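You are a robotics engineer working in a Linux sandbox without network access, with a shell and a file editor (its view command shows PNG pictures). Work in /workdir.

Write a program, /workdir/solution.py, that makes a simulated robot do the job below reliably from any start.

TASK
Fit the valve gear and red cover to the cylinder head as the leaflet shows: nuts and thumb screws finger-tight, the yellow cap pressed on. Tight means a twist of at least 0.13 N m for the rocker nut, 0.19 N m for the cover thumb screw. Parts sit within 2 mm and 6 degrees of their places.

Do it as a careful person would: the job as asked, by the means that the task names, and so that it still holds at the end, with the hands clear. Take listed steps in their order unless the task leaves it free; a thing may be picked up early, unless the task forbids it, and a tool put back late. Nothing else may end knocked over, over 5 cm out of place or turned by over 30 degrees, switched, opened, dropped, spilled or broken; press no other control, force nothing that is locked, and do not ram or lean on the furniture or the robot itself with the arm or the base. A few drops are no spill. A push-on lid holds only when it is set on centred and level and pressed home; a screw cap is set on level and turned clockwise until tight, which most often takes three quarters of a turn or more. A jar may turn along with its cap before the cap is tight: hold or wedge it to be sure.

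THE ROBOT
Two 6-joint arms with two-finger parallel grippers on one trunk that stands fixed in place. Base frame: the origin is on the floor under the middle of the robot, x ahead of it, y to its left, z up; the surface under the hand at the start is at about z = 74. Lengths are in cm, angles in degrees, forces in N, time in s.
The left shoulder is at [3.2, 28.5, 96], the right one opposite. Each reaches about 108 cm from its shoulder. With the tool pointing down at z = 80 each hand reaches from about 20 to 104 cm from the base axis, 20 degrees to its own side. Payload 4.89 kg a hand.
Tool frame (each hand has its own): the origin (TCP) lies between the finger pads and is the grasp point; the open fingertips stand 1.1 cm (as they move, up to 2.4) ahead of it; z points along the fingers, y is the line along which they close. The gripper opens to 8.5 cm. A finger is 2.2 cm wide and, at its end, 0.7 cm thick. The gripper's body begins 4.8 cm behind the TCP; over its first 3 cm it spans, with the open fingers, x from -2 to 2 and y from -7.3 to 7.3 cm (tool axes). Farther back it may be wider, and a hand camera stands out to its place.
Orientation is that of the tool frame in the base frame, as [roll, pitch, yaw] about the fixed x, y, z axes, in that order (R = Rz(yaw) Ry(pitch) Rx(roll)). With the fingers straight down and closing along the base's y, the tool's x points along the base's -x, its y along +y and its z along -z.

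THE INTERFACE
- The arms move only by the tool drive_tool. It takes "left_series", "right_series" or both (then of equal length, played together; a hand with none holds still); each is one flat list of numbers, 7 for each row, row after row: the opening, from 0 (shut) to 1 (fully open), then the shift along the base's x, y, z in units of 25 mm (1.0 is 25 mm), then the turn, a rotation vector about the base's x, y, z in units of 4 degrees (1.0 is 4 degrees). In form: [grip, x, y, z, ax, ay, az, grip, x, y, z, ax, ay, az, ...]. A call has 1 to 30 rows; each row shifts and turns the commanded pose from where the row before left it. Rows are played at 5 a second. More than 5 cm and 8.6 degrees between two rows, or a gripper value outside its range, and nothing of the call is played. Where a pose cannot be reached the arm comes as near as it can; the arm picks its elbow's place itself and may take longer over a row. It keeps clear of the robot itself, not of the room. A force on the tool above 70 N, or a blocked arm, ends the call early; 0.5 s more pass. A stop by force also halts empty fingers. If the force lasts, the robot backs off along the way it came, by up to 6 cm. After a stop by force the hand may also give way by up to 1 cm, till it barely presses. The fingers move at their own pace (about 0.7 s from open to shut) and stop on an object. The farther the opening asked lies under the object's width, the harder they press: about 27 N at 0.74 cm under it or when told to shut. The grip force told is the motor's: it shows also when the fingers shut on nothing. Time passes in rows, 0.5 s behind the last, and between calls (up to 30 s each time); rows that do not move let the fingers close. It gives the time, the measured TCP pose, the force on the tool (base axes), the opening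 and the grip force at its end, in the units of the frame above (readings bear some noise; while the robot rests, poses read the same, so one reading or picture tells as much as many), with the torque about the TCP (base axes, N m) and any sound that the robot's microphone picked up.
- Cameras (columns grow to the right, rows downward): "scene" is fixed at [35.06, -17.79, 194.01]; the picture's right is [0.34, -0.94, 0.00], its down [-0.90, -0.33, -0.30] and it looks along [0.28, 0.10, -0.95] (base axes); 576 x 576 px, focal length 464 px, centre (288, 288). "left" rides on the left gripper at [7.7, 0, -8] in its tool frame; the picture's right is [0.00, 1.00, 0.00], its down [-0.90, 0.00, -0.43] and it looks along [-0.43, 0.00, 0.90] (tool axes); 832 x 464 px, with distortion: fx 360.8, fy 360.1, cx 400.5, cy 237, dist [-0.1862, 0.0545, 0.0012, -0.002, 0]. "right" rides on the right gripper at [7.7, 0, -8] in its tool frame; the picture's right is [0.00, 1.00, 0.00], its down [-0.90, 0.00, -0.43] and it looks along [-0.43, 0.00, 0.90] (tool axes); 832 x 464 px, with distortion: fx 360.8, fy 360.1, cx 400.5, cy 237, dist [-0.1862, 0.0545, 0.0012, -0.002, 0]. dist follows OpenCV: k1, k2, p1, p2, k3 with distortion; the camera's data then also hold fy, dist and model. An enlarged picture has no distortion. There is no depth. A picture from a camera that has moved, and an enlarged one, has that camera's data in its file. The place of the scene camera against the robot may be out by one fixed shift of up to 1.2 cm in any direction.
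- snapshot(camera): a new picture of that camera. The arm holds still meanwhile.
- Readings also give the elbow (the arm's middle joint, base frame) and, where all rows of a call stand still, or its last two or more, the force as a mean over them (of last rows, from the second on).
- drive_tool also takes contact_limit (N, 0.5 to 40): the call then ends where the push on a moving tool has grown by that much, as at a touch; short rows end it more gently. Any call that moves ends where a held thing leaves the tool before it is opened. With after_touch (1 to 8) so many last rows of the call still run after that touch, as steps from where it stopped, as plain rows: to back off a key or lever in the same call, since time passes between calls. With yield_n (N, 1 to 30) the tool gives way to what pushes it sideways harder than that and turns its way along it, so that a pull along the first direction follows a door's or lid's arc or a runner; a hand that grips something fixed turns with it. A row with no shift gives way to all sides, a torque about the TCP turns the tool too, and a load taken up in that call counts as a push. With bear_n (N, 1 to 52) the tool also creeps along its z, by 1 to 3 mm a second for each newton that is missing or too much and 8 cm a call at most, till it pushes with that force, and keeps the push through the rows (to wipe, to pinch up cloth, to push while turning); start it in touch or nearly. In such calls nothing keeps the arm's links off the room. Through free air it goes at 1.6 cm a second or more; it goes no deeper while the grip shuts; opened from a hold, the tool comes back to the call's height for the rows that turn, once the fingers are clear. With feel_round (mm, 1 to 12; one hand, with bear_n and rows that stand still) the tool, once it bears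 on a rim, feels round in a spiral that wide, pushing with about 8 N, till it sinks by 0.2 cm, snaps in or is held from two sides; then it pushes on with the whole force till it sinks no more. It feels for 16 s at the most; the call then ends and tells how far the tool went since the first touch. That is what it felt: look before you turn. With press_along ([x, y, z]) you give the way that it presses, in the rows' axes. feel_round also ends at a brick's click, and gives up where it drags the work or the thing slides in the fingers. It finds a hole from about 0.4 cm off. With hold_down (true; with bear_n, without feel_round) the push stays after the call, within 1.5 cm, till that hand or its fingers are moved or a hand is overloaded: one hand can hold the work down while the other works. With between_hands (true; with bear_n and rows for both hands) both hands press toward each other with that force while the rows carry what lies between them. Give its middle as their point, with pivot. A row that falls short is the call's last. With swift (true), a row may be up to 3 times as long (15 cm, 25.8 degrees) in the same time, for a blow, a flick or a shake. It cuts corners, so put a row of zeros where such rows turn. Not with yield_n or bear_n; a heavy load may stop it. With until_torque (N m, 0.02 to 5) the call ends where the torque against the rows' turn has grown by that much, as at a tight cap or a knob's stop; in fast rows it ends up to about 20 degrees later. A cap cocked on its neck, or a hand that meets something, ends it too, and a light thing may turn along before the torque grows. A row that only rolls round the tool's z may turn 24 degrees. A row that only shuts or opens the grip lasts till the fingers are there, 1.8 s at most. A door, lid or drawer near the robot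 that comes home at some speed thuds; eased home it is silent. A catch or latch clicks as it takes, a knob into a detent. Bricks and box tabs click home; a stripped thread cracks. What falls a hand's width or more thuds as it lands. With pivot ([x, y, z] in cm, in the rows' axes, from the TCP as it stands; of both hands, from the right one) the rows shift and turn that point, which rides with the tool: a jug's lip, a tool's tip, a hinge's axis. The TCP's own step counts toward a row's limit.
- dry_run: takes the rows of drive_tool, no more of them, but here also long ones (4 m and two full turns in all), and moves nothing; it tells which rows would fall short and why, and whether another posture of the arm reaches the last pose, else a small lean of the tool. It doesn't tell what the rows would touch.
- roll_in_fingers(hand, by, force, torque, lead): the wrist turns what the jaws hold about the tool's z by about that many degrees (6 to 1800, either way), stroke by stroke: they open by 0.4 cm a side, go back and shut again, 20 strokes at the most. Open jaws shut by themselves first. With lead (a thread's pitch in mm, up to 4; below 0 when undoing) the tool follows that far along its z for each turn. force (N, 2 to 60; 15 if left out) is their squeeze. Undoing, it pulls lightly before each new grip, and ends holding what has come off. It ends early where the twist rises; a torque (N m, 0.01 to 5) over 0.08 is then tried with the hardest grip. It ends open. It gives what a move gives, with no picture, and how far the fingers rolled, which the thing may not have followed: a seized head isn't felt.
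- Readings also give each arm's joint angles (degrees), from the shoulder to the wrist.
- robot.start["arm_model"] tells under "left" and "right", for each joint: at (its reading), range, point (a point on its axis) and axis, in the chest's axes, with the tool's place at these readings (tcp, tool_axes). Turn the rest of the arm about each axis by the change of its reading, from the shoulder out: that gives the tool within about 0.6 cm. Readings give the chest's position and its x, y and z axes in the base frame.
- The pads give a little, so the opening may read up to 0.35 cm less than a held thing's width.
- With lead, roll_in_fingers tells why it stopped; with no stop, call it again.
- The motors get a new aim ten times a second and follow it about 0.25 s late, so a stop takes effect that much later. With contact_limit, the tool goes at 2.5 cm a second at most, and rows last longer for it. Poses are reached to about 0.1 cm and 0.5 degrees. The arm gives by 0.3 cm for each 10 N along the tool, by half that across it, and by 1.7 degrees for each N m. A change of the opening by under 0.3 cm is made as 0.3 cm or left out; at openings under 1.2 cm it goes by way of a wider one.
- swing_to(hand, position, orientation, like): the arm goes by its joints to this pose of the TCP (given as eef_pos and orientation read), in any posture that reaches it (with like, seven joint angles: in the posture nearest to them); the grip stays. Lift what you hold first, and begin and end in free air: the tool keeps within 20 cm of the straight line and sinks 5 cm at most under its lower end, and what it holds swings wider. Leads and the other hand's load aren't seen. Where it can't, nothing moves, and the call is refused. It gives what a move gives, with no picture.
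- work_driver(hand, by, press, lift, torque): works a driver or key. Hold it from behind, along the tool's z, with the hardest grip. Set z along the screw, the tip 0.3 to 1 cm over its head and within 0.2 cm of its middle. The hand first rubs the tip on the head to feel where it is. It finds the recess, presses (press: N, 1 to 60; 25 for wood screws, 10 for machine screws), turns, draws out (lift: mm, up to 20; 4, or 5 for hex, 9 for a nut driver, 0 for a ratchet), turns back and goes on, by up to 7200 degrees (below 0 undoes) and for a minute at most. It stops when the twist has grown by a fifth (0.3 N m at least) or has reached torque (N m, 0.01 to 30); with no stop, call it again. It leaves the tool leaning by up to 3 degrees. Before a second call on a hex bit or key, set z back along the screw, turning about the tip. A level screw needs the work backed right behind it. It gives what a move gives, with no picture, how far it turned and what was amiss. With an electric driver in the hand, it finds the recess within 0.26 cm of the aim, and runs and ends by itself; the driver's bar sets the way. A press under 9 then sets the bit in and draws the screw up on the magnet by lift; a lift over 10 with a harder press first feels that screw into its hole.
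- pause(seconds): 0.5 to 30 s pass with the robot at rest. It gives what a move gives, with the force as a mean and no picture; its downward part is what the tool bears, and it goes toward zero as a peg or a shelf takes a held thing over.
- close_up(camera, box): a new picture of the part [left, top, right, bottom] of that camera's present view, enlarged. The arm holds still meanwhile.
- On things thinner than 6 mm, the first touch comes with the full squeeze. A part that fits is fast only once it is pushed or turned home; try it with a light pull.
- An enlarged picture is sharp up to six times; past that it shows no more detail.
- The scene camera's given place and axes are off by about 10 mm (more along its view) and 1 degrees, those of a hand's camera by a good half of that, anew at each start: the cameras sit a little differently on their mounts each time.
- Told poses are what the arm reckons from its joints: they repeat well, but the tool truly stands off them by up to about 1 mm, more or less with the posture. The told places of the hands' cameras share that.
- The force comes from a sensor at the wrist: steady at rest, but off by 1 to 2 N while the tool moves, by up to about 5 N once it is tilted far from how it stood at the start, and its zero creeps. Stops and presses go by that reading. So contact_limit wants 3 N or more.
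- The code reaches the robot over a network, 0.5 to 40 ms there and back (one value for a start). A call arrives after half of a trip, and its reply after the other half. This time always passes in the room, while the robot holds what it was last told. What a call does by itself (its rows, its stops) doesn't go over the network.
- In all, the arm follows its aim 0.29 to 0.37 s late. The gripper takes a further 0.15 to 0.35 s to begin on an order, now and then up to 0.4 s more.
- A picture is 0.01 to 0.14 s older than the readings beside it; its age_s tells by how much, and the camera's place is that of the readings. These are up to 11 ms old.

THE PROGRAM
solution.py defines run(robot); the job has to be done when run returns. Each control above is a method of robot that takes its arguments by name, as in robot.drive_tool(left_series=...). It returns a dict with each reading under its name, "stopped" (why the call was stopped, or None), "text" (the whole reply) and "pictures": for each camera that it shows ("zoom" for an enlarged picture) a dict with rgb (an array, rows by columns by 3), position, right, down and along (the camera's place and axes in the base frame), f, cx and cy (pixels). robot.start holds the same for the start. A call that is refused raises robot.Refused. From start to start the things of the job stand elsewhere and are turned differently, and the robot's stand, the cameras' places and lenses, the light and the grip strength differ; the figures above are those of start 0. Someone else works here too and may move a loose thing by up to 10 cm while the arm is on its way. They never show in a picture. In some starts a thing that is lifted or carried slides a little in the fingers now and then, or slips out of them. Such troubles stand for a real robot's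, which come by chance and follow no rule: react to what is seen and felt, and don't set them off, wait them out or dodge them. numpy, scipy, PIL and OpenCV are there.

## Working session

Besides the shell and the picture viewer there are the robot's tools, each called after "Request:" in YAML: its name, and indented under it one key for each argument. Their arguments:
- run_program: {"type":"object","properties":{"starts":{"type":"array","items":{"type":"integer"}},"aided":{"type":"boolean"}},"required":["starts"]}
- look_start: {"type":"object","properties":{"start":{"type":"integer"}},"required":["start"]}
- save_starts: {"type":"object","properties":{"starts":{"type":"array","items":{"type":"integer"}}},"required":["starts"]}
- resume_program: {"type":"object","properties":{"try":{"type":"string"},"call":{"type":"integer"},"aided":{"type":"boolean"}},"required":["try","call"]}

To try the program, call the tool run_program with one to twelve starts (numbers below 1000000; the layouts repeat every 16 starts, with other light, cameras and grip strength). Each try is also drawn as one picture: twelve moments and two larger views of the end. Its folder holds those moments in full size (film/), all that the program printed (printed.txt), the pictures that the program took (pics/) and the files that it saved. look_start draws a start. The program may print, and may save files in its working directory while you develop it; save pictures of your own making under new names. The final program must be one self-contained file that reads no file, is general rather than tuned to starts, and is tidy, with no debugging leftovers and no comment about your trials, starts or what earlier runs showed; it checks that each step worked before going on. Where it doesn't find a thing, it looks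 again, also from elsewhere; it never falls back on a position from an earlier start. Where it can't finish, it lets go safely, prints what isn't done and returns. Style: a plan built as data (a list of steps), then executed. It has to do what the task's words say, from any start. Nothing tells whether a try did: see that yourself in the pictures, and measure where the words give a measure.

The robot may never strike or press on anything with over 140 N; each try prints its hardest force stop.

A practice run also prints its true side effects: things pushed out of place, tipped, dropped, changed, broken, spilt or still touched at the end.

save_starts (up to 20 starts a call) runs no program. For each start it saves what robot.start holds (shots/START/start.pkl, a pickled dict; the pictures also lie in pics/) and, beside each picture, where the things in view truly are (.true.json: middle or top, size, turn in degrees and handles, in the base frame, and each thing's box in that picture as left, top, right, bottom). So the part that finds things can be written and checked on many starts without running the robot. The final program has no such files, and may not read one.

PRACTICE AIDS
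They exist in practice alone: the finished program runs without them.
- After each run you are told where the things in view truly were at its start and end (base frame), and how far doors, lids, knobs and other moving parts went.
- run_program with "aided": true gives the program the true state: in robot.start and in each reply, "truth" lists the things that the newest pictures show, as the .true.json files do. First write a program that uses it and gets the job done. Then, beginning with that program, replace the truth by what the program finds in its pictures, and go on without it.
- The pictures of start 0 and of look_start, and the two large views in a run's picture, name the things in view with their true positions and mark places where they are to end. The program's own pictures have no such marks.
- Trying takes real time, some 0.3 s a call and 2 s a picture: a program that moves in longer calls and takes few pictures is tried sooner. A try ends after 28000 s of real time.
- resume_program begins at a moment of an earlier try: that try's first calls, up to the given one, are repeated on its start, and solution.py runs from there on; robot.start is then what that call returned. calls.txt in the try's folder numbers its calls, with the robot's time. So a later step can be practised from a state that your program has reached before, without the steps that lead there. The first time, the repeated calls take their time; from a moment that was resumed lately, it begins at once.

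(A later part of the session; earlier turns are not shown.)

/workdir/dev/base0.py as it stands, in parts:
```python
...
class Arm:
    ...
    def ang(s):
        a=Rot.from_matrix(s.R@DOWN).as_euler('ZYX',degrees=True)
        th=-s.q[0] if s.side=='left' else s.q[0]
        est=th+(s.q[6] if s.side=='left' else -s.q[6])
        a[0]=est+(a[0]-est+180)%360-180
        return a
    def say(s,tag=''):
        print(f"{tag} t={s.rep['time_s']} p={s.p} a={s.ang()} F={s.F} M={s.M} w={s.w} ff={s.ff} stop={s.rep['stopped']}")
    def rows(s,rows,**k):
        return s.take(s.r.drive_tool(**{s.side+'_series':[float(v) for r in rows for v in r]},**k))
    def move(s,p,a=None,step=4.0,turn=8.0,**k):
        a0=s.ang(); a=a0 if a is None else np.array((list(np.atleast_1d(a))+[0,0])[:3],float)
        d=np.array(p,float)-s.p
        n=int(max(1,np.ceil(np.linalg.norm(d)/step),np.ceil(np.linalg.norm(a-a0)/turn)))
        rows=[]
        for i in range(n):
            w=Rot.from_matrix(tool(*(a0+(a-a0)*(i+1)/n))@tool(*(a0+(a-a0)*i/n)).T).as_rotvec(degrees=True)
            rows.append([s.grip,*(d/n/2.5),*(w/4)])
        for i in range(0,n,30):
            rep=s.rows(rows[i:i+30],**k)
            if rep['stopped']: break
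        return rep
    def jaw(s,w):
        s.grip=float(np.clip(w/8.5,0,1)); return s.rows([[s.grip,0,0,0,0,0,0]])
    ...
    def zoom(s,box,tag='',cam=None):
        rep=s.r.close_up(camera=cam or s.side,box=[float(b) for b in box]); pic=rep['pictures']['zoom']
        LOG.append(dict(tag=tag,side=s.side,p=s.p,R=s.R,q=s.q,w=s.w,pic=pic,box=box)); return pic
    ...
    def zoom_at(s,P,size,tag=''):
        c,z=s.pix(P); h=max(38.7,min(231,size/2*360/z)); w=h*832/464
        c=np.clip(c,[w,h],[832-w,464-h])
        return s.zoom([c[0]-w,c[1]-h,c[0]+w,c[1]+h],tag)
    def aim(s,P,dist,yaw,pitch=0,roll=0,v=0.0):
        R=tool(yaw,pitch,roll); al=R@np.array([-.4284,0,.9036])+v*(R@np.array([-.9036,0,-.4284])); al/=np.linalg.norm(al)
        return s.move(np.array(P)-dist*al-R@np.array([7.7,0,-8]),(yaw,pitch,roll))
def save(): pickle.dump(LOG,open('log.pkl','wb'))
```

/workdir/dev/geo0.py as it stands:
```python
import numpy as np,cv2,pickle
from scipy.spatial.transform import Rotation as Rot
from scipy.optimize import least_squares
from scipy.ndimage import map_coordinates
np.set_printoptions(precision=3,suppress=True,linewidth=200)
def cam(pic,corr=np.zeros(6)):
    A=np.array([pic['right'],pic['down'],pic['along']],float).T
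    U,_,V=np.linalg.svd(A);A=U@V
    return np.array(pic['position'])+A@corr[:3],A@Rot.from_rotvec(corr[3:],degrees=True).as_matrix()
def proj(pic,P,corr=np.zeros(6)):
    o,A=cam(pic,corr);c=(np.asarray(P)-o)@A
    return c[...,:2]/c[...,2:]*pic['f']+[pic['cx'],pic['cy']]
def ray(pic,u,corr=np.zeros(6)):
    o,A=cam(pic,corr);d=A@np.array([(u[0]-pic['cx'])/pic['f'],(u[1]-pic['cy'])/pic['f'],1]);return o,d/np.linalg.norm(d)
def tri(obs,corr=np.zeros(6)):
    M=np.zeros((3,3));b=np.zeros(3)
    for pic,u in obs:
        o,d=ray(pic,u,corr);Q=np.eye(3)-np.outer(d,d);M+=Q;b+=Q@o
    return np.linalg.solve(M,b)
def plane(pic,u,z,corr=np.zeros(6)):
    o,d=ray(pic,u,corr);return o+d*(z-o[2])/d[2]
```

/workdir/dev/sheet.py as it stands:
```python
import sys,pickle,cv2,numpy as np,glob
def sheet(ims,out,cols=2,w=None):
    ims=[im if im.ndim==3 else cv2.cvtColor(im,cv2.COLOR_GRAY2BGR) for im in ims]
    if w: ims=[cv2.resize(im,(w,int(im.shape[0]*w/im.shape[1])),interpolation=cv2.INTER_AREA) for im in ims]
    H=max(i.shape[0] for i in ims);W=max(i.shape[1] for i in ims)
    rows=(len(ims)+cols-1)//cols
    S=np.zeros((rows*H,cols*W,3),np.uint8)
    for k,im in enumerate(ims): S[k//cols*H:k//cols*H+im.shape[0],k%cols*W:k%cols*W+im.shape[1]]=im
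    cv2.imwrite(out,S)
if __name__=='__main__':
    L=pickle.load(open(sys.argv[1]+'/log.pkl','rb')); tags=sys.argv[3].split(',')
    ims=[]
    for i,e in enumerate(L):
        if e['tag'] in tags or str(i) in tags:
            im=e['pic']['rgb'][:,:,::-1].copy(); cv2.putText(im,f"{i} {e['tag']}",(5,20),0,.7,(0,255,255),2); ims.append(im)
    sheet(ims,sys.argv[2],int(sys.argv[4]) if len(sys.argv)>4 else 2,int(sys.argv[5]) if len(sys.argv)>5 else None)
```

```bash
cd /workdir; cat > dev/fit0.py <<'EOF'
from geo0 import *
def ring(c,r,n=24,a0=0,a1=360):
    t=np.radians(a0+(a1-a0)*(np.arange(n)+.5)/n)
    return np.c_[c[0]+r*np.cos(t),c[1]+r*np.sin(t),np.full(n,c[2]),-np.sin(t),np.cos(t),0*t]
def seg(a,b,n=12):
    a=np.array(a,float);b=np.array(b,float);t=(np.arange(n)[:,None]+.5)/n
    return np.c_[a+(b-a)*t,np.tile((b-a)/np.linalg.norm(b-a),(n,1))]
def place(M,p,R): return np.c_[M[:,:3]@R.T+p,M[:,3:]@R.T]
def Rz(d): return Rot.from_euler('z',d,degrees=True).as_matrix()
def img(pic):
    if 'fl' not in pic: pic['fl']=cv2.GaussianBlur(pic['rgb'].astype(np.float32),(0,0),0.8)
    return pic['fl']
def edges(pic,u,n,reach):
    s=np.arange(-reach-1,reach+1.01,.5);t=np.c_[-n[:,1],n[:,0]];I=img(pic);prof=0
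    for k in(-2,0,2):
        q=(u[:,None]+k*t[:,None]+s[None,:,None]*n[:,None]).astype(np.float32)
        prof=prof+cv2.remap(I,q[...,0],q[...,1],cv2.INTER_LINEAR,borderMode=cv2.BORDER_REPLICATE)/3
    g=np.linalg.norm(prof[:,2:]-prof[:,:-2],axis=2);s=s[1:-1]
    pk=(g[:,1:-1]>=g[:,:-2])&(g[:,1:-1]>g[:,2:])
    sc=np.where(pk,g[:,1:-1],0)*np.exp(-.5*(s[1:-1]/reach)**2*2)
    j=sc.argmax(1)+1;i=np.arange(len(u));a,b,c=g[i,j-1],g[i,j],g[i,j+1]
    off=s[j]+.25*(a-c)/np.minimum(a-2*b+c,-1e-6)
    H,W=I.shape[:2];ok=(sc.max(1)>0)&(u[:,0]>3)&(u[:,0]<W-4)&(u[:,1]>3)&(u[:,1]<H-4)
    return np.where(ok,off,0),np.where(ok,b,0)
def fit(model,x0,reaches,prior=None,eps=1e-3):
    x=np.array(x0,float)
    def pr(x): return [(pic,proj(pic,M[:,:3],c),proj(pic,M[:,:3]+.01*M[:,3:],c)) for pic,c,M in model(x)]
    for reach in reaches:
        U=[];N=[];O=[];G=[]
        for pic,u,v in pr(x):
            t=v-u;t/=np.linalg.norm(t,axis=1)[:,None];n=np.c_[t[:,1],-t[:,0]]
            o,g=edges(pic,u,n,reach);U.append(u);N.append(n);O.append(o);G.append(g)
        U,N,O,G=map(np.concatenate,(U,N,O,G))
        J=np.array([((np.concatenate([u for _,u,_ in pr(x+eps*e)])-U)*N).sum(1)/eps for e in np.eye(len(x))]).T
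        w0=np.clip(G/15,0,1)**2;d=np.zeros(len(x))
        for c in (reach,reach/2,reach/3,reach/3):
            w=w0/(1+((O-J@d)/max(c,.5))**2)**2
            A=J.T@(J*w[:,None])+1e-3*np.eye(len(x));b=J.T@(w*O)
            if prior is not None: A+=np.diag(1/prior**2);b+=(x0-x)/prior**2
            d=np.linalg.solve(A,b)
        x+=d
    return x,O-J@d,G
def draw(pic,M,c=np.zeros(6),k=1,im=None,col=(0,255,0)):
    if im is None: im=cv2.resize(pic['rgb'][:,:,::-1],None,fx=k,fy=k,interpolation=cv2.INTER_CUBIC)
    for u in proj(pic,M[:,:3],c): cv2.circle(im,tuple(np.round(((u+.5)*k-.5)*16).astype(int)),12,col,-1,cv2.LINE_AA,4)
    return im
EOF
cat > dev/t3.py <<'EOF'
import sys;sys.path.insert(0,'dev')
from fit0 import *
from sheet import sheet
L=pickle.load(open('runs/006_start2/log.pkl','rb'));p=[e['pic'] for e in L[:8]]
G=dict(pitch=4.8,hx=-2.9,hr=.6,bz=-.2,br=.4,sx=-.45,sz=5.8,sr=.35,vx=3.0,vz=2.4,vr=1.25,by=9.63,boz=1.1,bor=.85,dx=6.4,dy=12.0,stz=2.9,str=.3,bx=0)
def head(g):
    M=[]
    for k in(-1.5,-.5,.5,1.5):
        y=k*g['pitch']
        M+=[ring([g['hx'],y,0],g['hr']),ring([g['hx'],y,g['bz']],g['br'],16),ring([g['sx'],y,g['sz']],g['sr'],16),ring([g['vx'],y,g['vz']],g['vr'],32),ring([g['vx'],y,g['stz']],g['str'],12)]
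    for s in(-1,1):
        M+=[ring([g['bx'],s*g['by'],g['boz']],g['bor']),seg([s*g['dx'],-11,0],[s*g['dx'],11,0],40),seg([-6,s*g['dy'],0],[6,s*g['dy'],0],24)]
    return np.vstack(M)
K=list(G)
def model(x):
    M=place(head(dict(zip(K,x[10:]))),x[6:9],Rz(x[9]));return [(q,x[:6],M) for q in p]
x0=np.r_[.259,.064,-.414,.064,-.334,.211,66.96,2.0,79.56,-.3,list(G.values())]
x,r,g=fit(model,x0,[8,6,4,4,3,3,2,2,2])
print(x[:10],{k:round(v,3) for k,v in zip(K,x[10:].tolist())},np.median(abs(r[g>10])))
m=model(x);sheet([draw(q,M,c,1.5) for q,c,M in (m[0],m[3])],'view/a.png',1)
for q,c,M in m:
    y,r,g=fit(lambda y:[(q,y,M)],c,[3,2,2,1.5]);print(y-c,np.median(abs(r[g>10])))
EOF
python3 dev/t3.py
```

```text
[ 0.266  0.134 -0.403  0.045 -0.299  0.287 66.955  1.997 79.731 -0.355] {'pitch': 4.79, 'hx': -2.937, 'hr': 0.496, 'bz': 0.007, 'br': 0.495, 'sx': -0.433, 'sz': 5.853, 'sr': 0.321, 'vx': 3.201, 'vz': 2.177, 'vr': 1.256, 'by': 9.559, 'boz': 1.219, 'bor': 0.744, 'dx': 6.395, 'dy': 11.96, 'stz': 2.675, 'str': 0.307, 'bx': 0.072} 0.46807457876878106
[ 0.101 -0.03  -0.007 -0.067 -0.156 -0.03 ] 0.2781087806697875
[ 0.073 -0.025 -0.014 -0.099 -0.155 -0.01 ] 0.2512747441301675
[-0.101 -0.011 -0.039 -0.011  0.193  0.076] 0.26065574104252853
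[-0.037  0.129  0.013  0.177  0.093  0.069] 0.2327690180757081
[ 0.047  0.073 -0.004  0.139 -0.063 -0.112] 0.41835083352225166
[ 0.097 -0.097  0.021 -0.157 -0.21  -0.057] 0.2643958574374104
[-0.017  0.042  0.009  0.072 -0.01  -0.047] 0.27253927796617133
[ 0.097 -0.062  0.013 -0.088 -0.136 -0.037] 0.2970452578047216
```

View /workdir/view/a.png

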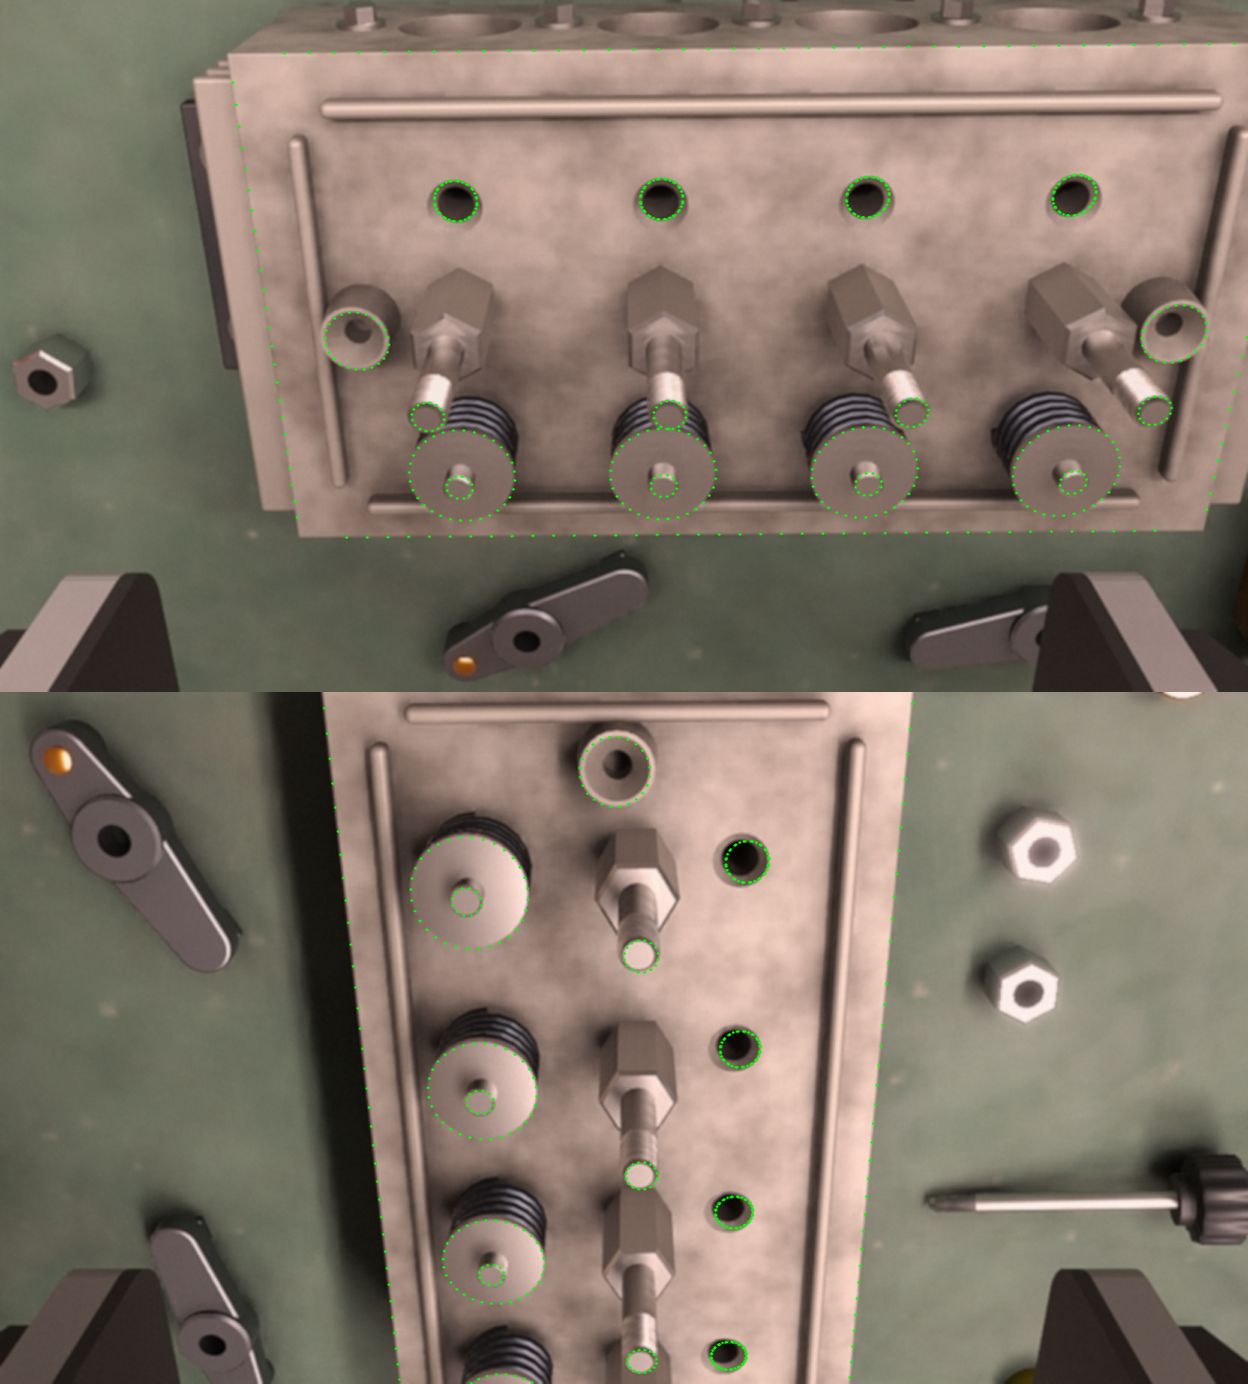

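```bash
cd /workdir; cat > dev/t3.py <<'EOF'
import sys;sys.path.insert(0,'dev')
from fit0 import *
from sheet import sheet
L=pickle.load(open('runs/006_start2/log.pkl','rb'));p=[e['pic'] for e in L[:8]]
L=pickle.load(open('runs/004_start2/log.pkl','rb'));p+=[L[i]['pic'] for i in (1,3,5,7)]
G=dict(pitch=4.8,hx=-2.9,hr=.63,bz=-.2,br=.43,sx=-.44,sz=5.85,sr=.33,vx=3.2,vz=2.18,vr=1.256,by=9.6,boz=1.2,bor=.85,bir=.72,bhz=.8,bhr=.3,dx=6.4,dy=12.0,stz=2.68,str=.31,bx=0,pz=2.6,pr=.85)
def head(g):
    M=[]
    for k in(-1.5,-.5,.5,1.5):
        y=k*g['pitch']
        M+=[ring([g['hx'],y,0],g['hr']),ring([g['hx'],y,g['bz']],g['br'],16),ring([g['sx'],y,g['sz']],g['sr'],16),ring([g['vx'],y,g['vz']],g['vr'],32),ring([g['vx'],y,g['stz']],g['str'],12)]
    for s in(-1,1):
        M+=[ring([g['bx'],s*g['by'],g['boz']],g['bor']),ring([g['bx'],s*g['by'],g['boz']],g['bir']),ring([g['bx'],s*g['by'],g['bhz']],g['bhr'],12),seg([s*g['dx'],-11,0],[s*g['dx'],11,0],40),seg([-6,s*g['dy'],0],[6,s*g['dy'],0],24)]
    return np.vstack(M)
K=list(G)
c0=np.array([0.266,0.134,-0.403,0.045,-0.299,0.287]);H=np.array([66.955,1.997,79.731]);yaw=-.355
M=place(head(G),H,Rz(yaw))
C=[fit(lambda y:[(q,y,M)],c0,[4,3,2,2,1.5])[0] for q in p]
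for it in range(4):
    def model(x):
        M=place(head(dict(zip(K,x))),H,Rz(yaw));return [(q,c,M) for q,c in zip(p,C)]
    x,r,g=fit(model,list(G.values()),[2,1.5,1.5]);G=dict(zip(K,x));G['dy']=12.0
    M=place(head(G),H,Rz(yaw))
    C=[fit(lambda y:[(q,y,M)],c,[2,1.5])[0] for q,c in zip(p,C)]
print({k:round(v,3) for k,v in zip(K,x.tolist())},np.median(abs(r[g>10])))
for c in C:print(c)
m=model(x);sheet([draw(q,M,c,3)[200:1100,:1300] for q,c,M in (m[9],)],'view/a.png',1)
EOF
python3 dev/t3.py
cat > dev/e3.py <<'EOF'
def run(robot):
    L=Arm(robot,'left'); R=Arm(robot,'right')
    rep=R.move([50,-50,108])
    L.move([62,2,96],0); L.say()
    def step(tag,d=(0,0,0),w=(0,0,0),n=1,**k):
        for i in range(n):
            L.rows([[1,*(np.array(d)/2.5),*(np.array(w)/4)]],**k); print(tag,L.p,L.ang(),L.q,L.rep['time_s'])
    step('x+.02',(.02,0,0),n=12)
    step('y+.03',(0,.03,0),n=8)
    step('z-.03',(0,0,-.03),n=8)
    step('rx+.1',w=(.1,0,0),n=10)
    step('rz+.1',w=(0,0,.1),n=10)
    step('x+.33',(.33,0,0),n=5)
    step('y+.25',(0,.25,0),n=5)
    step('cl z-.25',(0,0,-.25),n=5,contact_limit=5)
    step('cl x.03',(0.03,0,0),n=6,contact_limit=5)
    step('yl x.03',(0.03,0,0),n=6,yield_n=5)
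    save()
EOF
cat dev/base0.py dev/e3.py > solution.py
```

```text
{'pitch': 4.801, 'hx': -2.798, 'hr': 0.636, 'bz': -0.187, 'br': 0.427, 'sx': -0.426, 'sz': 5.842, 'sr': 0.341, 'vx': 3.206, 'vz': 2.164, 'vr': 1.256, 'by': 9.604, 'boz': 1.212, 'bor': 0.807, 'bir': 0.683, 'bhz': 0.81, 'bhr': 0.307, 'dx': 6.405, 'dy': 11.984, 'stz': 2.67, 'str': 0.313, 'bx': 0.004, 'pz': 2.6, 'pr': 0.85} 0.14480032830695225
[ 0.381  0.036 -0.444 -0.148 -0.495  0.261]
[ 0.308  0.135 -0.471  0.008 -0.394  0.326]
[ 0.188  0.098 -0.473 -0.013 -0.147  0.364]
[ 0.261  0.259 -0.446  0.246 -0.268  0.324]
[ 0.388  0.191 -0.432  0.164 -0.501  0.166]
[ 0.325  0.012 -0.428 -0.16  -0.455  0.22 ]
[ 0.307  0.123 -0.425  0.015 -0.413  0.28 ]
[ 0.404 -0.002 -0.449 -0.142 -0.498  0.263]
[ 0.354  0.048 -0.426 -0.163 -0.482  0.262]
[ 0.291  0.158 -0.429  0.124 -0.369  0.336]
[ 0.225  0.068 -0.474 -0.13  -0.228  0.377]
[ 0.33   0.144 -0.496  0.027 -0.404  0.333]
```

Request:
run_program:
  starts: [2]
  aided: true

```text
start 2: the program ran to its end; ended at 70 s after 77 calls; force stops 0; side effects: none; picture: runs/007_start2/film.png
truly, at the start (base frame, cm): pushrod middle [78.0, 41.0, 78.2], turned -90.0 degrees; rocker arm middle [80.5, 11.7, 74.7], turned -167.0 degrees; pivot collar middle [72.0, 41.1, 74.5], turned 80.0 degrees; pushrod middle [78.0, 37.0, 78.2], turned -90.0 degrees; rocker arm middle [89.7, 31.0, 74.7], turned -65.0 degrees; pivot collar middle [53.0, 15.6, 74.5], turned -124.0 degrees; pushrod middle [78.0, 33.0, 78.2], turned -90.0 degrees; rocker arm middle [58.5, 24.3, 74.7], turned -37.0 degrees; pivot collar middle [62.7, 35.3, 74.5], turned 145.0 degrees; pushrod middle [78.0, 29.0, 78.2], turned -90.0 degrees; rocker arm middle [80.1, -4.0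, 74.7], turned 29.0 degrees; pivot collar middle [52.6, -8.9, 74.5], turned 53.0 degrees; rocker cover middle [66.0, -35.1, 78.9], turned -170.0 degrees; rocker nut middle [48.3, 14.6, 74.7], turned -34.0 degrees; rocker nut middle [55.7, -4.0, 74.7], turned -41.0 degrees; rocker nut middle [55.6, 0.1, 74.7], turned -178.0 degrees
truly, at the end (base frame, cm): pushrod middle [78.0, 41.0, 78.2], turned -90.0 degrees; rocker arm middle [80.5, 11.7, 74.7], turned -167.0 degrees; pivot collar middle [72.0, 41.1, 74.5], turned 80.0 degrees; pushrod middle [78.0, 37.0, 78.2], turned -90.0 degrees; rocker arm middle [89.7, 31.0, 74.7], turned -65.0 degrees; pivot collar middle [53.0, 15.6, 74.5], turned -124.0 degrees; pushrod middle [78.0, 33.0, 78.2], turned -90.0 degrees; rocker arm middle [58.5, 24.3, 74.7], turned -37.0 degrees; pivot collar middle [62.7, 35.3, 74.5], turned 145.0 degrees; pushrod middle [78.0, 29.0, 78.2], turned -90.0 degrees; rocker arm middle [80.1, -4.0, 74.7], turned 29.0 degrees; pivot collar middle [52.6, -8.9, 74.5], turned 53.0 degrees; rocker cover middle [66.0, -35.1, 78.9], turned -170.0 degrees; rocker nut middle [48.3, 14.6, 74.7], turned -34.0 degrees; rocker nut middle [55.7, -4.0, 74.7], turned -41.0 degrees; rocker nut middle [55.6, 0.1, 74.7], turned -178.0 degrees
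62.29  2.21 95.79] [1. 0. 1.] [24.4, 29.4, 0.0, 79.9, 108.8, 90.9, 25.4] 46.0
rz+.1 [62.29  2.21 95.79] [1. 0. 1.] [24.4, 29.4, 0.0, 79.9, 108.8, 90.9, 25.4] 46.9
x+.33 [62.57  2.19 95.78] [1. 0. 1.] [24.3, 29.8, 0.0, 79.3, 108.6, 90.9, 25.3] 47.8
x+.33 [62.98  2.19 95.68] [1.  0.1 1. ] [24.2, 30.3, 0.0, 78.7, 108.5, 90.9, 25.2] 48.7
x+.33 [63.3   2.19 95.74] [1. 0. 1.] [24.0, 30.6, 0.0, 78.1, 108.2, 90.9, 25.1] 49.5
x+.33 [63.61  2.17 95.72] [1. 0. 1.] [23.9, 30.9, 0.0, 77.6, 108.0, 90.9, 25.0] 50.4
x+.33 [63.9   2.18 95.74] [1. 0. 1.] [23.8, 31.3, 0.0, 77.0, 107.8, 90.9, 24.9] 51.2
y+.25 [63.92  2.4  95.73] [1. 0. 1.] [23.7, 31.1, 0.0, 77.3, 108.0, 90.9, 24.7] 52.1
y+.25 [63.93  2.71 95.74] [1. 0. 1.] [23.4, 30.9, 0.0, 77.7, 108.1, 90.9, 24.5] 53.0
y+.25 [63.93  2.92 95.75] [1. 0. 1.] [23.3, 30.7, 0.0, 77.9, 108.2, 90.9, 24.3] 53.8
y+.25 [63.92  3.24 95.72] [1. 0. 1.] [23.0, 30.5, 0.0, 78.3, 108.3, 90.9, 24.1] 54.7
y+.25 [63.93  3.4  95.75] [1. 0. 1.] [22.9, 30.3, 0.0, 78.5, 108.4, 90.9, 23.9] 55.6
cl z-.25 [63.93  3.43 95.44] [1. 0. 1.] [22.9, 30.5, 0.0, 78.8, 108.8, 90.9, 23.9] 56.4
cl z-.25 [63.96  3.42 95.23] [1. 0. 1.] [22.9, 30.6, 0.0, 78.9, 109.1, 90.9, 23.9] 57.3
cl z-.25 [63.94  3.42 94.98] [1. 0. 1.] [22.9, 30.7, 0.0, 79.2, 109.4, 90.9, 23.9] 58.2
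cl z-.25 [63.94  3.42 94.76] [1. 0. 1.] [22.9, 30.8, 0.0, 79.3, 109.6, 90.9, 23.9] 59.0
cl z-.25 [63.93  3.43 94.44] [1. 0. 1.] [22.9, 30.9, 0.0, 79.6, 110.1, 90.9, 23.9] 59.9
cl x.03 [63.93  3.43 94.44] [1. 0. 1.] [22.9, 30.9, 0.0, 79.6, 110.1, 90.9, 23.9] 60.8
cl x.03 [63.98  3.43 94.43] [1. 0. 1.] [22.9, 31.0, 0.0, 79.4, 110.0, 90.9, 23.9] 61.6
cl x.03 [63.98  3.43 94.44] [1. 0. 1.] [22.9, 31.0, 0.0, 79.4, 110.0, 90.9, 23.9] 62.5
cl x.03 [63.98  3.43 94.44] [1. 0. 1.] [22.9, 31.0, 0.0, 79.4, 110.0, 90.9, 23.9] 63.4
cl x.03 [64.11  3.42 94.46] [1. 0. 1.] [22.8, 31.1, 0.0, 79.3, 109.9, 90.9, 23.9] 64.2
cl x.03 [64.11  3.42 94.46] [1. 0. 1.] [22.8, 31.1, 0.0, 79.3, 109.9, 90.9, 23.9] 65.1
yl x.03 [64.11  3.42 94.46] [1. 0. 1.] [22.8, 31.1, 0.0, 79.3, 109.9, 90.9, 23.9] 66.0
yl x.03 [64.19  3.42 94.46] [1. 0. 1.] [22.8, 31.2, 0.0, 79.1, 109.9, 90.9, 23.8] 66.8
yl x.03 [64.18  3.41 94.47] [1. 0. 1.] [22.8, 31.2, 0.0, 79.1, 109.9, 90.9, 23.8] 67.7
yl x.03 [64.18  3.41 94.47] [1. 0. 1.] [22.8, 31.2, 0.0, 79.1, 109.9, 90.9, 23.8] 68.6
yl x.03 [64.28  3.42 94.46] [1. 0. 1.] [22.8, 31.3, 0.0, 78.9, 109.8, 90.9, 23.8] 69.4
yl x.03 [64.27  3.41 94.46] [1. 0. 1.] [22.8, 31.3, 0.0, 79.0, 109.8, 90.9, 23.8] 70.3
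```

```bash
cd /workdir; d=$(ls -d runs/* | tail -1); cat $d/printed.txt | head -55
```

```text
 t=5.4 p=[62.08  1.89 95.98] a=[0.  0.1 0.2] F=[-0.4  0.6  0.1] M=[-0.1  -0.04  0.  ] w=8.51 ff=0.1 stop=None
x+.02 [62.07  1.93 95.96] [0. 0. 0.] [24.3, 29.0, 0.0, 80.3, 109.3, 90.0, 24.4] 6.2
x+.02 [62.07  1.93 95.96] [0. 0. 0.] [24.3, 29.0, 0.0, 80.3, 109.3, 90.0, 24.4] 7.1
x+.02 [62.07  1.93 95.96] [0. 0. 0.] [24.3, 29.0, 0.0, 80.3, 109.3, 90.0, 24.4] 8.0
x+.02 [62.15  1.9  95.99] [0. 0. 0.] [24.3, 29.2, 0.0, 80.1, 109.2, 90.0, 24.3] 8.8
x+.02 [62.15  1.9  95.98] [0. 0. 0.] [24.3, 29.2, 0.0, 80.1, 109.2, 90.0, 24.3] 9.7
x+.02 [62.15  1.9  95.98] [0. 0. 0.] [24.3, 29.2, 0.0, 80.1, 109.2, 90.0, 24.3] 10.6
x+.02 [62.15  1.9  95.98] [0. 0. 0.] [24.3, 29.2, 0.0, 80.1, 109.2, 90.0, 24.3] 11.4
x+.02 [62.15  1.9  95.98] [0. 0. 0.] [24.3, 29.2, 0.0, 80.1, 109.2, 90.0, 24.3] 12.3
x+.02 [62.25  1.91 95.96] [0. 0. 0.] [24.3, 29.3, 0.0, 79.9, 109.1, 90.0, 24.3] 13.2
x+.02 [62.25  1.92 95.95] [0. 0. 0.] [24.3, 29.3, 0.0, 79.9, 109.2, 90.0, 24.3] 14.0
x+.02 [62.25  1.92 95.95] [0. 0. 0.] [24.3, 29.3, 0.0, 79.9, 109.2, 90.0, 24.3] 14.9
x+.02 [62.25  1.92 95.95] [0. 0. 0.] [24.3, 29.3, 0.0, 79.9, 109.2, 90.0, 24.3] 15.8
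y+.03 [62.25  1.92 95.95] [0. 0. 0.] [24.3, 29.3, 0.0, 79.9, 109.2, 90.0, 24.3] 16.6
y+.03 [62.29  2.   95.97] [0. 0. 0.] [24.2, 29.2, 0.0, 80.1, 109.2, 90.0, 24.2] 17.5
y+.03 [62.29  2.   95.97] [0. 0. 0.] [24.2, 29.2, 0.0, 80.1, 109.2, 90.0, 24.2] 18.4
y+.03 [62.29  2.   95.97] [0. 0. 0.] [24.2, 29.2, 0.0, 80.1, 109.2, 90.0, 24.2] 19.2
y+.03 [62.28  2.09 95.97] [0. 0. 0.] [24.1, 29.1, 0.0, 80.2, 109.2, 90.0, 24.2] 20.1
y+.03 [62.28  2.09 95.97] [0. 0. 0.] [24.1, 29.1, 0.0, 80.2, 109.2, 90.0, 24.2] 21.0
y+.03 [62.28  2.09 95.97] [0. 0. 0.] [24.1, 29.1, 0.0, 80.2, 109.2, 90.0, 24.2] 21.8
y+.03 [62.27  2.21 95.95] [0.  0.1 0. ] [24.1, 29.0, 0.0, 80.3, 109.3, 90.0, 24.1] 22.7
z-.03 [62.27  2.21 95.96] [0. 0. 0.] [24.1, 29.0, 0.0, 80.3, 109.3, 90.0, 24.1] 23.6
z-.03 [62.27  2.21 95.96] [0. 0. 0.] [24.1, 29.0, 0.0, 80.3, 109.3, 90.0, 24.1] 24.4
z-.03 [62.27  2.2  95.86] [0.  0.1 0. ] [24.1, 29.1, 0.0, 80.4, 109.4, 90.0, 24.1] 25.3
z-.03 [62.27  2.2  95.87] [0. 0. 0.] [24.1, 29.1, 0.0, 80.4, 109.4, 90.0, 24.1] 26.1
z-.03 [62.27  2.2  95.87] [0. 0. 0.] [24.1, 29.1, 0.0, 80.4, 109.4, 90.0, 24.1] 27.0
z-.03 [62.29  2.23 95.78] [0.  0.1 0. ] [24.1, 29.1, 0.0, 80.5, 109.5, 90.0, 24.1] 27.9
z-.03 [62.29  2.23 95.79] [0. 0. 0.] [24.1, 29.1, 0.0, 80.5, 109.5, 90.0, 24.1] 28.7
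z-.03 [62.29  2.23 95.79] [0. 0. 0.] [24.1, 29.1, 0.0, 80.5, 109.5, 90.0, 24.1] 29.6
rx+.1 [62.29  2.23 95.79] [0. 0. 0.] [24.1, 29.1, 0.0, 80.5, 109.5, 90.0, 24.1] 30.5
rx+.1 [62.29  2.23 95.79] [0. 0. 0.] [24.1, 29.1, 0.0, 80.5, 109.5, 90.0, 24.1] 31.3
rx+.1 [62.29  2.23 95.79] [0. 0. 0.] [24.1, 29.1, 0.0, 80.5, 109.5, 90.0, 24.1] 32.2
rx+.1 [62.3   2.22 95.8 ] [0.  0.  0.5] [24.2, 29.3, 0.0, 80.2, 109.2, 90.5, 24.3] 33.1
rx+.1 [62.29  2.22 95.79] [0.  0.  0.5] [24.2, 29.3, 0.0, 80.2, 109.2, 90.5, 24.3] 33.9
rx+.1 [62.29  2.22 95.79] [0.  0.  0.5] [24.2, 29.3, 0.0, 80.2, 109.2, 90.5, 24.3] 34.8
rx+.1 [62.29  2.22 95.79] [0.  0.  0.5] [24.2, 29.3, 0.0, 80.2, 109.2, 90.5, 24.3] 35.7
rx+.1 [62.29  2.22 95.79] [0.  0.  0.5] [24.2, 29.3, 0.0, 80.2, 109.2, 90.5, 24.3] 36.5
rx+.1 [62.29  2.21 95.8 ] [0. 0. 1.] [24.4, 29.4, 0.0, 79.9, 108.9, 90.9, 24.4] 37.4
rx+.1 [62.29  2.21 95.79] [0. 0. 1.] [24.4, 29.4, 0.0, 79.9, 108.9, 90.9, 24.4] 38.3
rz+.1 [62.29  2.21 95.79] [0. 0. 1.] [24.4, 29.4, 0.0, 79.9, 108.9, 90.9, 24.4] 39.1
rz+.1 [62.29  2.21 95.79] [0. 0. 1.] [24.4, 29.4, 0.0, 79.9, 108.9, 90.9, 24.4] 40.0
rz+.1 [62.29  2.21 95.79] [0. 0. 1.] [24.4, 29.4, 0.0, 79.9, 108.9, 90.9, 24.4] 40.9
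rz+.1 [62.29  2.21 95.79] [0.5 0.  1. ] [24.4, 29.4, 0.0, 79.9, 108.9, 90.9, 24.9] 41.7
rz+.1 [62.29  2.21 95.79] [0.5 0.  1. ] [24.4, 29.4, 0.0, 79.9, 108.9, 90.9, 24.9] 42.6
rz+.1 [62.29  2.21 95.79] [0.5 0.  1. ] [24.4, 29.4, 0.0, 79.9, 108.9, 90.9, 24.9] 43.5
rz+.1 [62.29  2.21 95.79] [0.5 0.  1. ] [24.4, 29.4, 0.0, 79.9, 108.9, 90.9, 24.9] 44.3
rz+.1 [62.29  2.21 95.79] [0.5 0.  1. ] [24.4, 29.4, 0.0, 79.9, 108.9, 90.9, 24.9] 45.2
rz+.1 [62.29  2.21 95.79] [1. 0. 1.] [24.4, 29.4, 0.0, 79.9, 108.8, 90.9, 25.4] 46.0
rz+.1 [62.29  2.21 95.79] [1. 0. 1.] [24.4, 29.4, 0.0, 79.9, 108.8, 90.9, 25.4] 46.9
x+.33 [62.57  2.19 95.78] [1. 0. 1.] [24.3, 29.8, 0.0, 79.3, 108.6, 90.9, 25.3] 47.8
x+.33 [62.98  2.19 95.68] [1.  0.1 1. ] [24.2, 30.3, 0.0, 78.7, 108.5, 90.9, 25.2] 48.7
x+.33 [63.3   2.19 95.74] [1. 0. 1.] [24.0, 30.6, 0.0, 78.1, 108.2, 90.9, 25.1] 49.5
x+.33 [63.61  2.17 95.72] [1. 0. 1.] [23.9, 30.9, 0.0, 77.6, 108.0, 90.9, 25.0] 50.4
x+.33 [63.9   2.18 95.74] [1. 0. 1.] [23.8, 31.3, 0.0, 77.0, 107.8, 90.9, 24.9] 51.2
y+.25 [63.92  2.4  95.73] [1. 0. 1.] [23.7, 31.1, 0.0, 77.3, 108.0, 90.9, 24.7] 52.1
```

View /workdir/view/a.png

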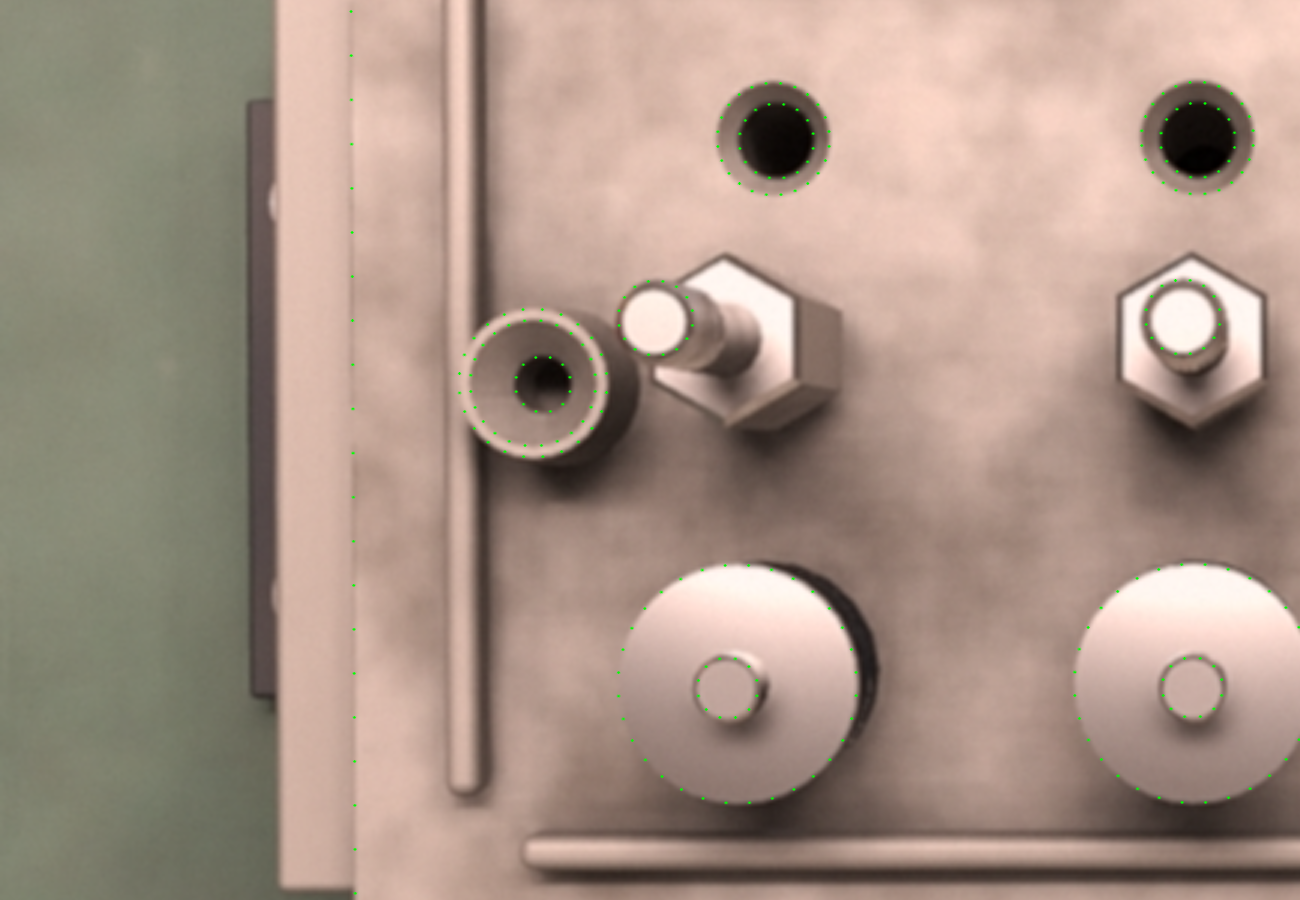

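```bash
cd /workdir; python3 - <<'EOF'
s=open('dev/base0.py').read()
s=s.replace("""        d=np.array(p,float)-s.p
        n=""","""        a0=np.round(a0*2)/2; a=np.round(a*2)/2
        d=np.round(np.array(p,float)-s.p,1)
        n=""").replace("""        for i in range(0,n,30):""","""        rows+=[[s.grip,0,0,0,0,0,0]]*rest
        for i in range(0,len(rows),30):""").replace("turn=8.0,**k","turn=8.0,rest=2,**k")
open('dev/base0.py','w').write(s)
EOF
cat > dev/e4.py <<'EOF'
def run(robot):
    L=Arm(robot,'left'); R=Arm(robot,'right')
    rng=np.random.default_rng(0)
    H=np.array([67,2,81.])
    for A,B,park in((L,R,[45,-50,108]),(R,L,[45,50,108])):
        B.move(park,0)
        for i in range(10):
            A.aim(H+rng.uniform(-.5,.5,3),26,0); A.say(); A.zoom_at(H,15,'small')
        sg=1 if A is L else -1
        for yaw,pitch,roll,dist in [(-90,0,0,26),(-170,0,0,26),(-45,0,0,26),(45,0,0,26),(90,0,0,26),(0,-20,0,26),(0,10,0,26),(0,0,25,26),(0,0,-25,26),(0,0,0,40),(0,0,0,33)]:
            A.aim(H,dist,yaw*sg,pitch,roll); A.say()
            A.zoom_at(H,15,'big')
        A.aim([95,0,82],30,0) if 0 else None
        A.move([52,0,92],0)
        for w in (8.5,6,4,2,0):
            A.jaw(w); A.say(); h=max(60,30+w*17); A.zoom([410-h*1.2,230,410+h*1.2,min(464,230+h*1.4)],'fing')
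        A.jaw(8.5); A.move([52,0,105],0)
    save()
EOF
cat dev/base0.py dev/e4.py > solution.py
```

```text
(no output)
```

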